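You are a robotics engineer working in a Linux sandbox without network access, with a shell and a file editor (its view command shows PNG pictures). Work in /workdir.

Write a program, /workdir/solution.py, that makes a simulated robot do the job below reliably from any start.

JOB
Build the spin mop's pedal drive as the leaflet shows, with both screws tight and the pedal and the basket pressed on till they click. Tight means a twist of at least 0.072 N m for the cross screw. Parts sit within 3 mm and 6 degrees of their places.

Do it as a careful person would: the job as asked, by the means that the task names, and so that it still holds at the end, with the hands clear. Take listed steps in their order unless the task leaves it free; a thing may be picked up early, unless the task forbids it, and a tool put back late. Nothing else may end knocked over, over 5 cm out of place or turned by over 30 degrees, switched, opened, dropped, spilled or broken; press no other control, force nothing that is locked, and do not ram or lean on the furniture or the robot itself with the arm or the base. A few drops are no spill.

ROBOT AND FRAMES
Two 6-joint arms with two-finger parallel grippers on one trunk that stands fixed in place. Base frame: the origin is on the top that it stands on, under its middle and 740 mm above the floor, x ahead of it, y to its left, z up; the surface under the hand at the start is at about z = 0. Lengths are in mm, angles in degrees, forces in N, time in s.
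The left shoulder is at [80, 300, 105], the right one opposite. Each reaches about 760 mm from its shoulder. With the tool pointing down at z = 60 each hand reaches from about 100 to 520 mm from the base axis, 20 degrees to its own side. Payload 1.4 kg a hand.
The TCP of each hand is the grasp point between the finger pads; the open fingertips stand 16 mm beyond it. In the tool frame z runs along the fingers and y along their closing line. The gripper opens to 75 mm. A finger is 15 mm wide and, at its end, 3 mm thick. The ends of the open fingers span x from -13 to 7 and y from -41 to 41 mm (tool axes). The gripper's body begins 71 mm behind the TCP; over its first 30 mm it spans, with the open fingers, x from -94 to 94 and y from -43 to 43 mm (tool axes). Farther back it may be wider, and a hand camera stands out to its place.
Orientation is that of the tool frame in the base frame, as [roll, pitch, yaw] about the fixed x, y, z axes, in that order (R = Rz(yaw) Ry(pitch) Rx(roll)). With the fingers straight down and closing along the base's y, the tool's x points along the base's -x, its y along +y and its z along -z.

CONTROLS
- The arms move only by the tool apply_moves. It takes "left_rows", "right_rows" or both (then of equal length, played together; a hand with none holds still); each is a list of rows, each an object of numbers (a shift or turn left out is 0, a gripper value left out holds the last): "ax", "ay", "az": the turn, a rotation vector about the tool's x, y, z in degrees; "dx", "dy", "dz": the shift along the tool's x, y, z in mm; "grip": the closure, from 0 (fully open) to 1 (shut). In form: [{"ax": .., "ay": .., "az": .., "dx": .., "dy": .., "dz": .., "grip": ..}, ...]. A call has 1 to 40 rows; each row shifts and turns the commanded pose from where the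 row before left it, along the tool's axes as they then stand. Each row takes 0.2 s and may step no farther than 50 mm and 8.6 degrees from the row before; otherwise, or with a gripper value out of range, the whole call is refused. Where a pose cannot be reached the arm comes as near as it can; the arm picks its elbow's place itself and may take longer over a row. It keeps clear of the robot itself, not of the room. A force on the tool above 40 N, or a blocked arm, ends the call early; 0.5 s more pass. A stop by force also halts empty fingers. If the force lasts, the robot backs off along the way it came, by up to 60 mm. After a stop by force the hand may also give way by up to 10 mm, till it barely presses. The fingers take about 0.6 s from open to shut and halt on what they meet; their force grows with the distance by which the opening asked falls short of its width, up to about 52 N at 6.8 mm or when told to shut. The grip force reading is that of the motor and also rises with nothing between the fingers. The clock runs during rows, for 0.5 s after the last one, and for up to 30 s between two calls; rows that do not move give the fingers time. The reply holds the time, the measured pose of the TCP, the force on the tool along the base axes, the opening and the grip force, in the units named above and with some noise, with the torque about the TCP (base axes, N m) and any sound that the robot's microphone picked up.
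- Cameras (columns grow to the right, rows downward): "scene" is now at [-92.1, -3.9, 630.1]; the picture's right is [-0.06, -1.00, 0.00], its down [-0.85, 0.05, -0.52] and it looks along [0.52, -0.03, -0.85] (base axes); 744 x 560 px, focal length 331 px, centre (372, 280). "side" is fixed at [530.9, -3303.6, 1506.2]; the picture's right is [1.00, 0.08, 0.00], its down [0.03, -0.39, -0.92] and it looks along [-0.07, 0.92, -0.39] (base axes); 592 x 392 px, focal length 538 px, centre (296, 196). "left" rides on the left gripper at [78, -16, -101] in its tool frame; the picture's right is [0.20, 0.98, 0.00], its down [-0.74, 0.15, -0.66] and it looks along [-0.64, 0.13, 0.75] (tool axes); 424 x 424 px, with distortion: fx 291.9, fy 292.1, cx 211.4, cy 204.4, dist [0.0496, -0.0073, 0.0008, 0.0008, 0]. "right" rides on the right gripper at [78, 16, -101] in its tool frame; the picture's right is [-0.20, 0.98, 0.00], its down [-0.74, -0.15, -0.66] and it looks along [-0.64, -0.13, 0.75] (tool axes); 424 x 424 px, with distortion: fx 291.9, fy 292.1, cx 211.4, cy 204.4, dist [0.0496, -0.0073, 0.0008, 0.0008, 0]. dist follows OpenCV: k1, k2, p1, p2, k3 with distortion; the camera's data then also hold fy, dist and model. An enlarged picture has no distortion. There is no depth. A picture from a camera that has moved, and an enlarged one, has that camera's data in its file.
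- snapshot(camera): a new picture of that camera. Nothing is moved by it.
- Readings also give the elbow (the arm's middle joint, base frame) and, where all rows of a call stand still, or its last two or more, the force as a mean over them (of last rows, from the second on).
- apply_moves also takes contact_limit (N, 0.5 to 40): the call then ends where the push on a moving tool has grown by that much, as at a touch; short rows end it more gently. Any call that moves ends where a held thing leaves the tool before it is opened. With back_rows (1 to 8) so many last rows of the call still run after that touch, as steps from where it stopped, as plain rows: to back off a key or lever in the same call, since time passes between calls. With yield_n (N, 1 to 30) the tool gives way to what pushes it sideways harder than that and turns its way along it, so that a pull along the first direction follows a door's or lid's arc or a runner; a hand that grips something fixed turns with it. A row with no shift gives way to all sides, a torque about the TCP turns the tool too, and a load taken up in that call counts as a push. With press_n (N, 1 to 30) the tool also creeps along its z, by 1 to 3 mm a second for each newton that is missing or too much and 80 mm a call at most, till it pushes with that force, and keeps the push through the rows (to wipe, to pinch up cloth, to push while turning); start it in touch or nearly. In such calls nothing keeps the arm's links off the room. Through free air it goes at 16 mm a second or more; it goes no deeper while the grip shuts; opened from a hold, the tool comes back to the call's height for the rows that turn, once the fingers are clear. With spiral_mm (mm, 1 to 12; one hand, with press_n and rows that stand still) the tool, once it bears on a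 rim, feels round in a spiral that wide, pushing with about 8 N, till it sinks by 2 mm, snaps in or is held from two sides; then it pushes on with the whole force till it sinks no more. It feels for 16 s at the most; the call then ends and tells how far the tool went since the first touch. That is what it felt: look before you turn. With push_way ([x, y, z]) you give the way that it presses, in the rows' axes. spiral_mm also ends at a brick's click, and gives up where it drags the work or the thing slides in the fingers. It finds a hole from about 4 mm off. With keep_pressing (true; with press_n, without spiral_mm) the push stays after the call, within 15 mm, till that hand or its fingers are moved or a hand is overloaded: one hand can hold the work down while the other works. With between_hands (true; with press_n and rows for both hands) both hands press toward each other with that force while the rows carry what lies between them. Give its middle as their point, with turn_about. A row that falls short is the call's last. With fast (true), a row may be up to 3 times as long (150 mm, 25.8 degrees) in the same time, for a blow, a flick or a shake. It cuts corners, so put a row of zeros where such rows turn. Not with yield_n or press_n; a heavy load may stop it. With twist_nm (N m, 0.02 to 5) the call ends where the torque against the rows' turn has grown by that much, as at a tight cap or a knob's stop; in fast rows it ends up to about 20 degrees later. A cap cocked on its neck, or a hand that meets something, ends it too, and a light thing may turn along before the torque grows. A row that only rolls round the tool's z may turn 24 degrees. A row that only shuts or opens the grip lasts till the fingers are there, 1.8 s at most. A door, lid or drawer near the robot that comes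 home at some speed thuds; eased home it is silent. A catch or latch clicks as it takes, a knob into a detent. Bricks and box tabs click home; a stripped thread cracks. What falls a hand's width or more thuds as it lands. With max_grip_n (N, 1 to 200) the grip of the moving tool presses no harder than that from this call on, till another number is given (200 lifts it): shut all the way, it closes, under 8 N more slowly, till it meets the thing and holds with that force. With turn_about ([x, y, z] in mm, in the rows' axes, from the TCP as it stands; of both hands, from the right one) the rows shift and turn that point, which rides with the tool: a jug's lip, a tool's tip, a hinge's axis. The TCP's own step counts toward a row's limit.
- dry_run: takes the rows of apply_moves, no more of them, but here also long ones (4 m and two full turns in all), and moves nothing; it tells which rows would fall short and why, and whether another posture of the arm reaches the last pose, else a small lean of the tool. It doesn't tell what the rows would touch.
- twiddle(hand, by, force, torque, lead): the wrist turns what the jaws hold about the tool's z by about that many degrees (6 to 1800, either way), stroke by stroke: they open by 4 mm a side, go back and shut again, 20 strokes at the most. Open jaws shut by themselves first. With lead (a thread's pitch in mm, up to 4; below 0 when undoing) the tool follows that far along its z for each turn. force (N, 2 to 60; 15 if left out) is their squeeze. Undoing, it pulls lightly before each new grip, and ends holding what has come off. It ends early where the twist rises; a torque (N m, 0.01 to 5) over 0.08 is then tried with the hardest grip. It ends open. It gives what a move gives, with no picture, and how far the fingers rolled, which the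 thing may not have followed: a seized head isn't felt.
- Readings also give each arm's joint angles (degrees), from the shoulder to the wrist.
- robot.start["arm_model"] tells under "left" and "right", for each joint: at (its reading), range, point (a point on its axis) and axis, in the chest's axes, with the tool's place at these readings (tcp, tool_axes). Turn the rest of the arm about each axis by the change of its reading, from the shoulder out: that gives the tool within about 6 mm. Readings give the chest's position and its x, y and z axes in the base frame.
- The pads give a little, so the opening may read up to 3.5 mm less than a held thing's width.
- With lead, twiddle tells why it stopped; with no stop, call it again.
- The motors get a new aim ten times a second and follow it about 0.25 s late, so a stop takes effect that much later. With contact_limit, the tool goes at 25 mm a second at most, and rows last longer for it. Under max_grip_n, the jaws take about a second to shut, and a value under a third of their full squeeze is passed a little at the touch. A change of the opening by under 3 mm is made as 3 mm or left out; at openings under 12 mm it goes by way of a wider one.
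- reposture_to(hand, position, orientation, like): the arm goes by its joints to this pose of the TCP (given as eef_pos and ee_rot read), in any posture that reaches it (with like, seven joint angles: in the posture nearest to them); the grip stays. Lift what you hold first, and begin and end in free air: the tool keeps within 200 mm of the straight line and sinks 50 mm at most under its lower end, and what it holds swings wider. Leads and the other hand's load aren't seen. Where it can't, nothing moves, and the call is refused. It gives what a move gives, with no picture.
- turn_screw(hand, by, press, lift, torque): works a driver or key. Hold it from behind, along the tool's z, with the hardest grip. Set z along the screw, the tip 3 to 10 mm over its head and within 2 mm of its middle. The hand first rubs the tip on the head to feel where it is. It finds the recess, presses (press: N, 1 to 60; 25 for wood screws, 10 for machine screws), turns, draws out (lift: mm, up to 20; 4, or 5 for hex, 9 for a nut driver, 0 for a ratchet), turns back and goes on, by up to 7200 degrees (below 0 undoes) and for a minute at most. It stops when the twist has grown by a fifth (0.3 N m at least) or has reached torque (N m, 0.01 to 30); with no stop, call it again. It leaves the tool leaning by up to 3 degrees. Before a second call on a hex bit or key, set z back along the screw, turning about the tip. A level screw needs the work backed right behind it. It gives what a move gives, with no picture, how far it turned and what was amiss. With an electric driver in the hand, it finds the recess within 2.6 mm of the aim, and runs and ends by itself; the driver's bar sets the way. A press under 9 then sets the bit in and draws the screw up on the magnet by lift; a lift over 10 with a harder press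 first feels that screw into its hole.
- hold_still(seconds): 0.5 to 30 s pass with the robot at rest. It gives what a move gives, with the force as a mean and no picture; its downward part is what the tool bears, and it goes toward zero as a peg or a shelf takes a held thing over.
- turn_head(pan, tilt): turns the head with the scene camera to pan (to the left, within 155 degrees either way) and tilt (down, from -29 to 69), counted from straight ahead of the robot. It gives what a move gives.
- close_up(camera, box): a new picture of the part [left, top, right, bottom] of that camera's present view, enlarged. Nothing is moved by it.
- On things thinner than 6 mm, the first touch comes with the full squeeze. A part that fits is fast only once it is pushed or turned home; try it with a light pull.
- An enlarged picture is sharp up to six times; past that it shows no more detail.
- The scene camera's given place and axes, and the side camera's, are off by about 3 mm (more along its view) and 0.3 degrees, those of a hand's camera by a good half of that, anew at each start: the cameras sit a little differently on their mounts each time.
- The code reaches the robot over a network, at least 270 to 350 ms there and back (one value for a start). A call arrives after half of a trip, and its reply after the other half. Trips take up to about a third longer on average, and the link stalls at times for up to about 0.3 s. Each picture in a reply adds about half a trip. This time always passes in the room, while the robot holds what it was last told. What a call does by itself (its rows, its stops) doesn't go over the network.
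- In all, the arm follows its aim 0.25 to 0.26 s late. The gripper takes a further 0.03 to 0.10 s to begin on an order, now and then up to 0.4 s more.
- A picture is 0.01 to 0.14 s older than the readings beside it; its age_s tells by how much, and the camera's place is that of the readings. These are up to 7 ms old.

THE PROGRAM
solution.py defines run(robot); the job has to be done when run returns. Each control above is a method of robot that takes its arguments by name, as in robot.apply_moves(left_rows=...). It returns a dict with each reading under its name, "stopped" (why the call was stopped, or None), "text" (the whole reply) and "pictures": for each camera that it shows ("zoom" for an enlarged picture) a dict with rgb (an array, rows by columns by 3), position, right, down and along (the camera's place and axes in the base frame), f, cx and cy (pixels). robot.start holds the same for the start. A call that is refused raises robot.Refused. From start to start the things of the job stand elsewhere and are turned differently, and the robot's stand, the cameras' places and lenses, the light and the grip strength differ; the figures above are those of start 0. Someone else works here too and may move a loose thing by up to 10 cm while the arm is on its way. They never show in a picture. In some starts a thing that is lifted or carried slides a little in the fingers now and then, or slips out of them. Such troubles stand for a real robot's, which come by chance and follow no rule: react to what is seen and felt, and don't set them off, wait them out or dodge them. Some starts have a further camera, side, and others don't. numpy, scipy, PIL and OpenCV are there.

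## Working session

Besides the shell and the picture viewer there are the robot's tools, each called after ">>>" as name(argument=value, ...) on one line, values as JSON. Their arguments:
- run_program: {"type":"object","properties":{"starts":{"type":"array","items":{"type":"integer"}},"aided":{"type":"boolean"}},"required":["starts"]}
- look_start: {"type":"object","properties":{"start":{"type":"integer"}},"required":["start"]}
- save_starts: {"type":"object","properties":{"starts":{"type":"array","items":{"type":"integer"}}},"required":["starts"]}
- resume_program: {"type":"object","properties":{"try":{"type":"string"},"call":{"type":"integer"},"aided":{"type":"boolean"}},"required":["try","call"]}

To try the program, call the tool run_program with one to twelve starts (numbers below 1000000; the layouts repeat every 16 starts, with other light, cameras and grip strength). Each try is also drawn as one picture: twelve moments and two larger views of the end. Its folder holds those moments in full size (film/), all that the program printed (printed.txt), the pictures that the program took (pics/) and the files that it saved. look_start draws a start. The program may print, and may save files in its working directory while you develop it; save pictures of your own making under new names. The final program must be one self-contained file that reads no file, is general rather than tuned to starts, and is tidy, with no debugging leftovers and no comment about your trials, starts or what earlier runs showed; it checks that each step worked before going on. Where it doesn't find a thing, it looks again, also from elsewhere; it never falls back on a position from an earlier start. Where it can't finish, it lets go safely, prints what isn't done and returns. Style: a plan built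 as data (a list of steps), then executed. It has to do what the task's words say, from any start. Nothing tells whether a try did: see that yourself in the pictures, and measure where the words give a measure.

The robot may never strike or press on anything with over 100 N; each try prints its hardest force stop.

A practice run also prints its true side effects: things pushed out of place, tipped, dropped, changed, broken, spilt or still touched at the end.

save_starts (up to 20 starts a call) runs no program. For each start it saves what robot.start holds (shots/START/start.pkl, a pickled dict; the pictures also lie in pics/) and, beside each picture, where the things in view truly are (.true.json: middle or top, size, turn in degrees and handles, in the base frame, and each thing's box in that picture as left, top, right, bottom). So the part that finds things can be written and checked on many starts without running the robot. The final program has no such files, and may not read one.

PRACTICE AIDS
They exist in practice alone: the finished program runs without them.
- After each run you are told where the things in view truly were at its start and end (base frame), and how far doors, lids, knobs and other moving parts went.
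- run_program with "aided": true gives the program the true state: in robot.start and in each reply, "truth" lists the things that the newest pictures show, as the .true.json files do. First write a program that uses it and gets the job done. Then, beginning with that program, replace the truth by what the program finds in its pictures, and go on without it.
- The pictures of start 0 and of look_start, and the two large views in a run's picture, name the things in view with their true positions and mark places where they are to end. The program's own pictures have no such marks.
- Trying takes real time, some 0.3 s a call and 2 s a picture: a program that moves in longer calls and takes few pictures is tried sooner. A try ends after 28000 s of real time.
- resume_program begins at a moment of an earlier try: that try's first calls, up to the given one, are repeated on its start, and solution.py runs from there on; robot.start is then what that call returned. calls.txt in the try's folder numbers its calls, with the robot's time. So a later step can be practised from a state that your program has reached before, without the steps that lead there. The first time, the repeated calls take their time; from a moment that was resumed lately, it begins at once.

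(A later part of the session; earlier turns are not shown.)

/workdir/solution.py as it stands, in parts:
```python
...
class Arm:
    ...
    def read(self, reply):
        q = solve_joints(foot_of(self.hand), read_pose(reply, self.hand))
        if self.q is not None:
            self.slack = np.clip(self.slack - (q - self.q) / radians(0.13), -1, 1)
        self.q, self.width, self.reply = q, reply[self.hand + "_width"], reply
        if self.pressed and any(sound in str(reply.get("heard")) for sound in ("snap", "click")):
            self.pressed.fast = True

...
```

View /workdir/pics/a.png

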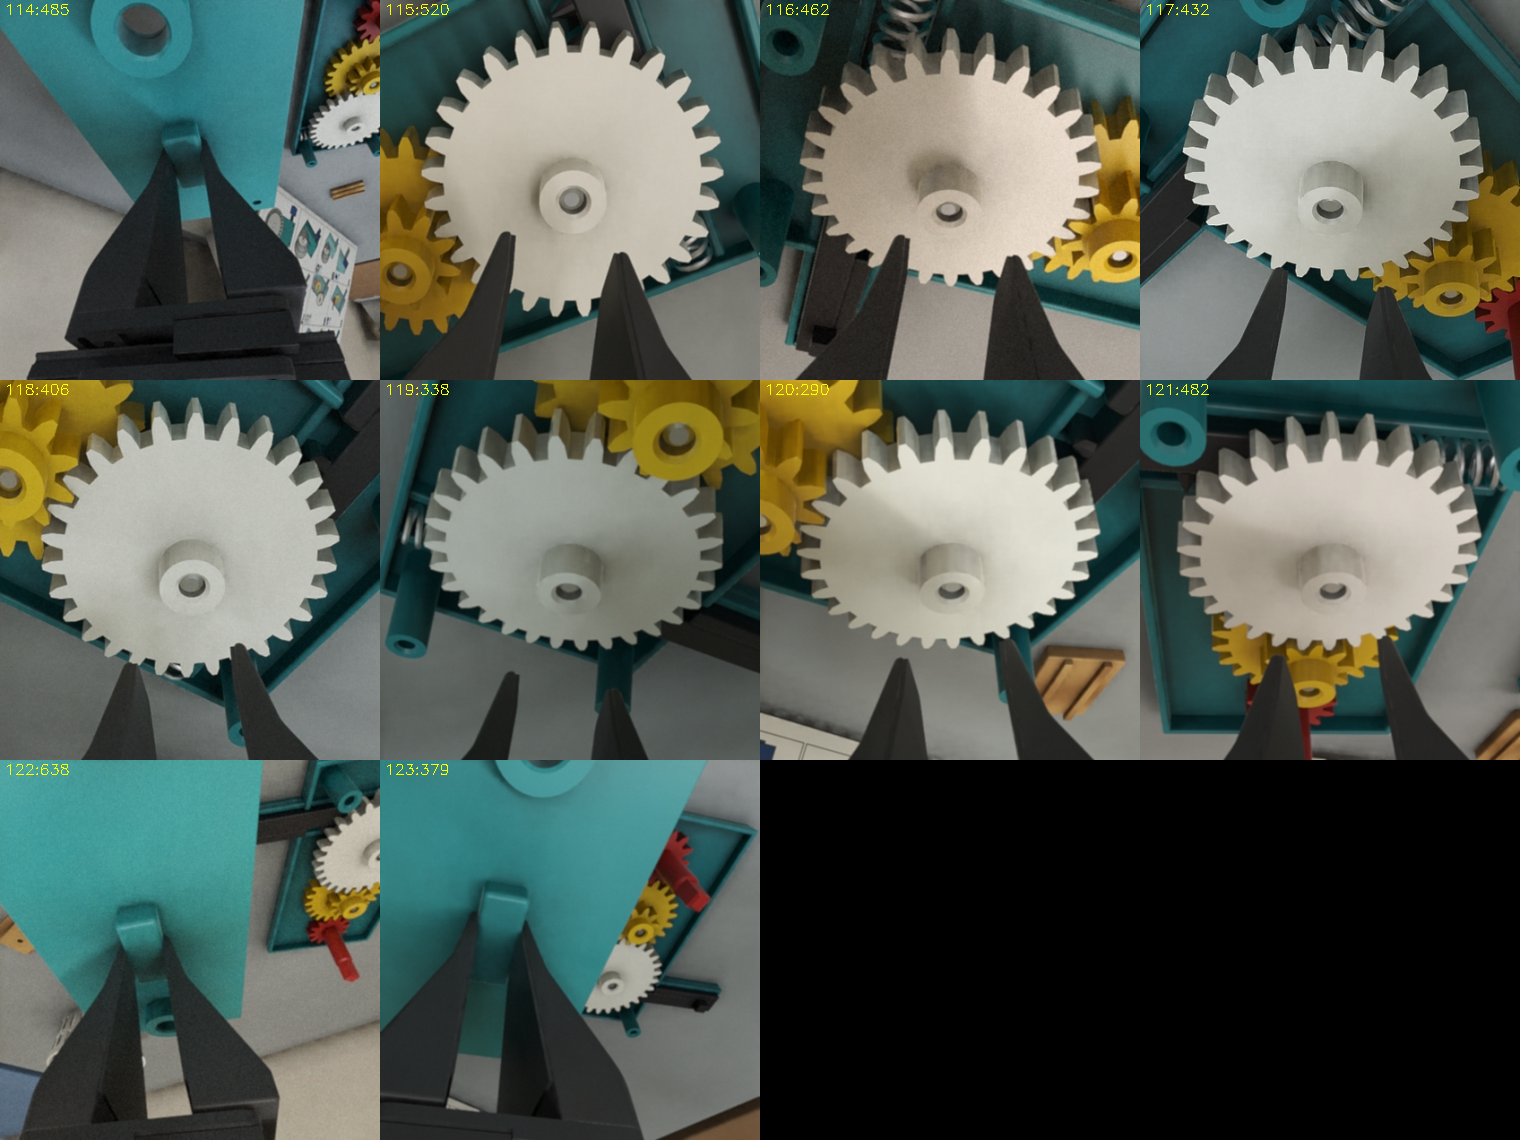

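View /workdir/pics/b.png

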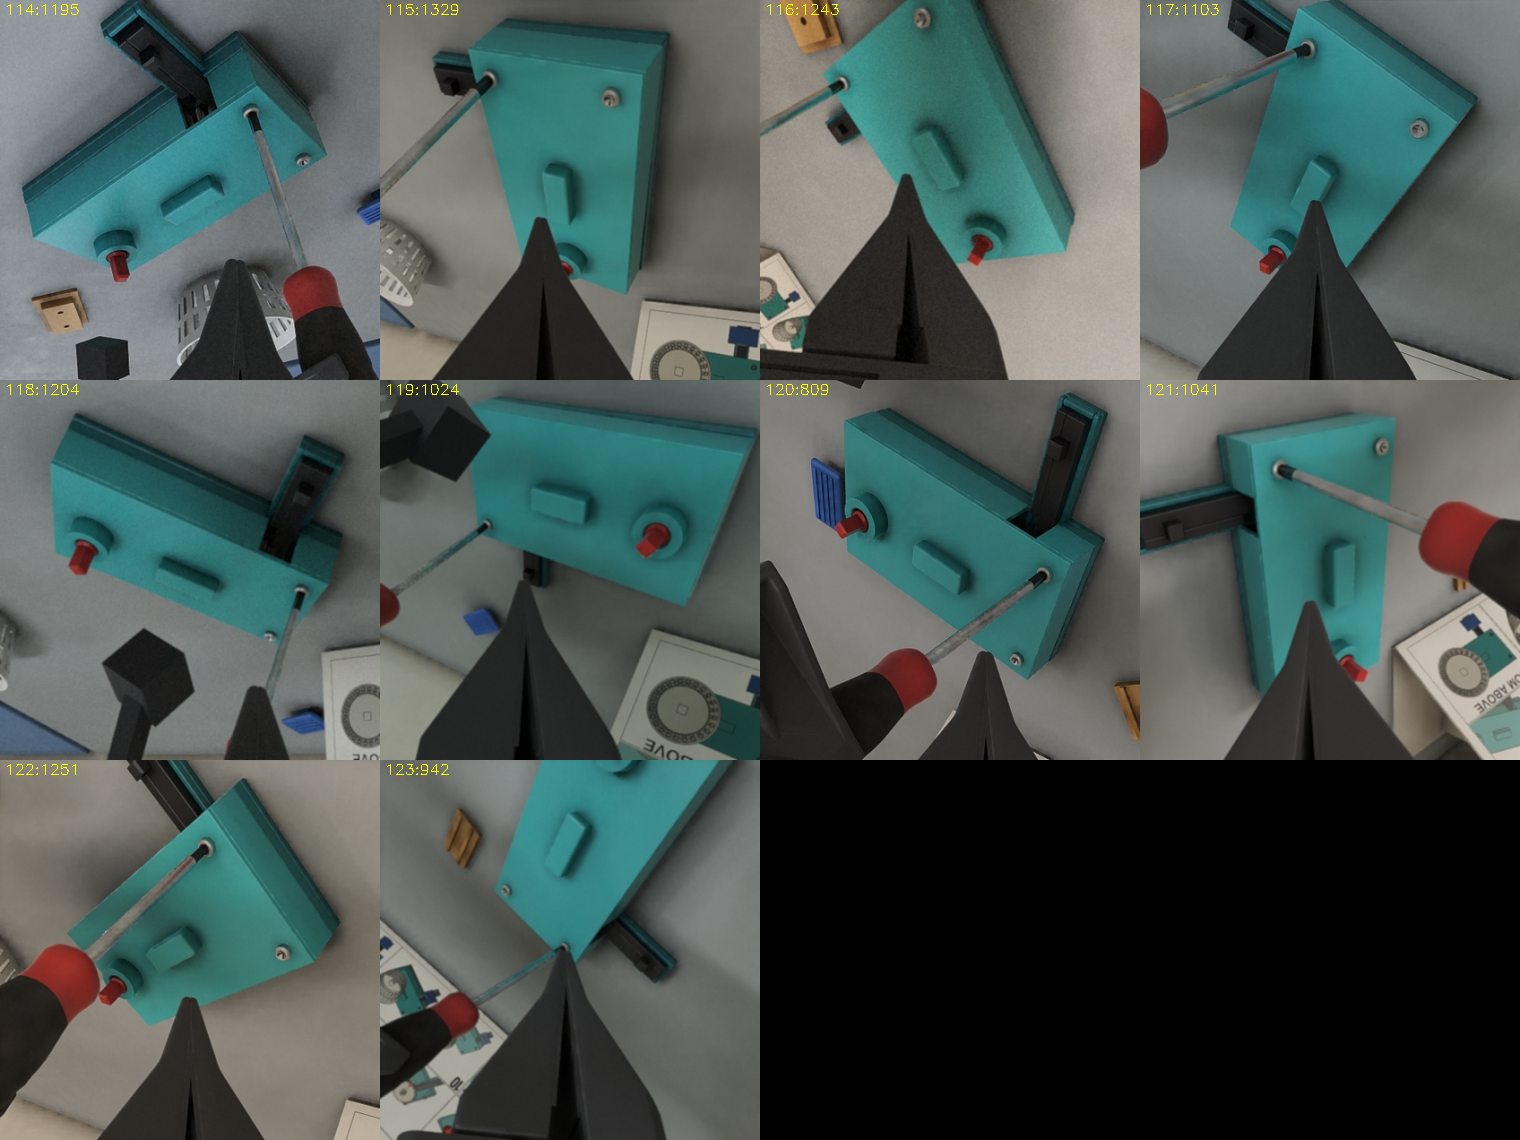

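```bash
cd /workdir && cmp solution.py src_053/solution.txt && echo identical && python3 -c "import ast;ast.parse(open('solution.py').read());print('parses')" && wc -l solution.py && grep -nE "open\(|pickle|np\.load|imread|imwrite|\.save\(|truth" solution.py | head; grep -n "^import\|^from\|^def run" solution.py
```

```text
identical
parses
2995 solution.py
6:import re
7:from contextlib import suppress
8:from dataclasses import dataclass, field, replace
9:from functools import cached_property, reduce
10:from itertools import count, dropwhile, islice, product
12:import cv2
13:import numpy as np
14:from numpy import cos, degrees, pi, radians, sin
15:from numpy.linalg import norm
16:from scipy.ndimage import gaussian_filter1d
17:from scipy.spatial.transform import Rotation
2985:def run(robot):
```

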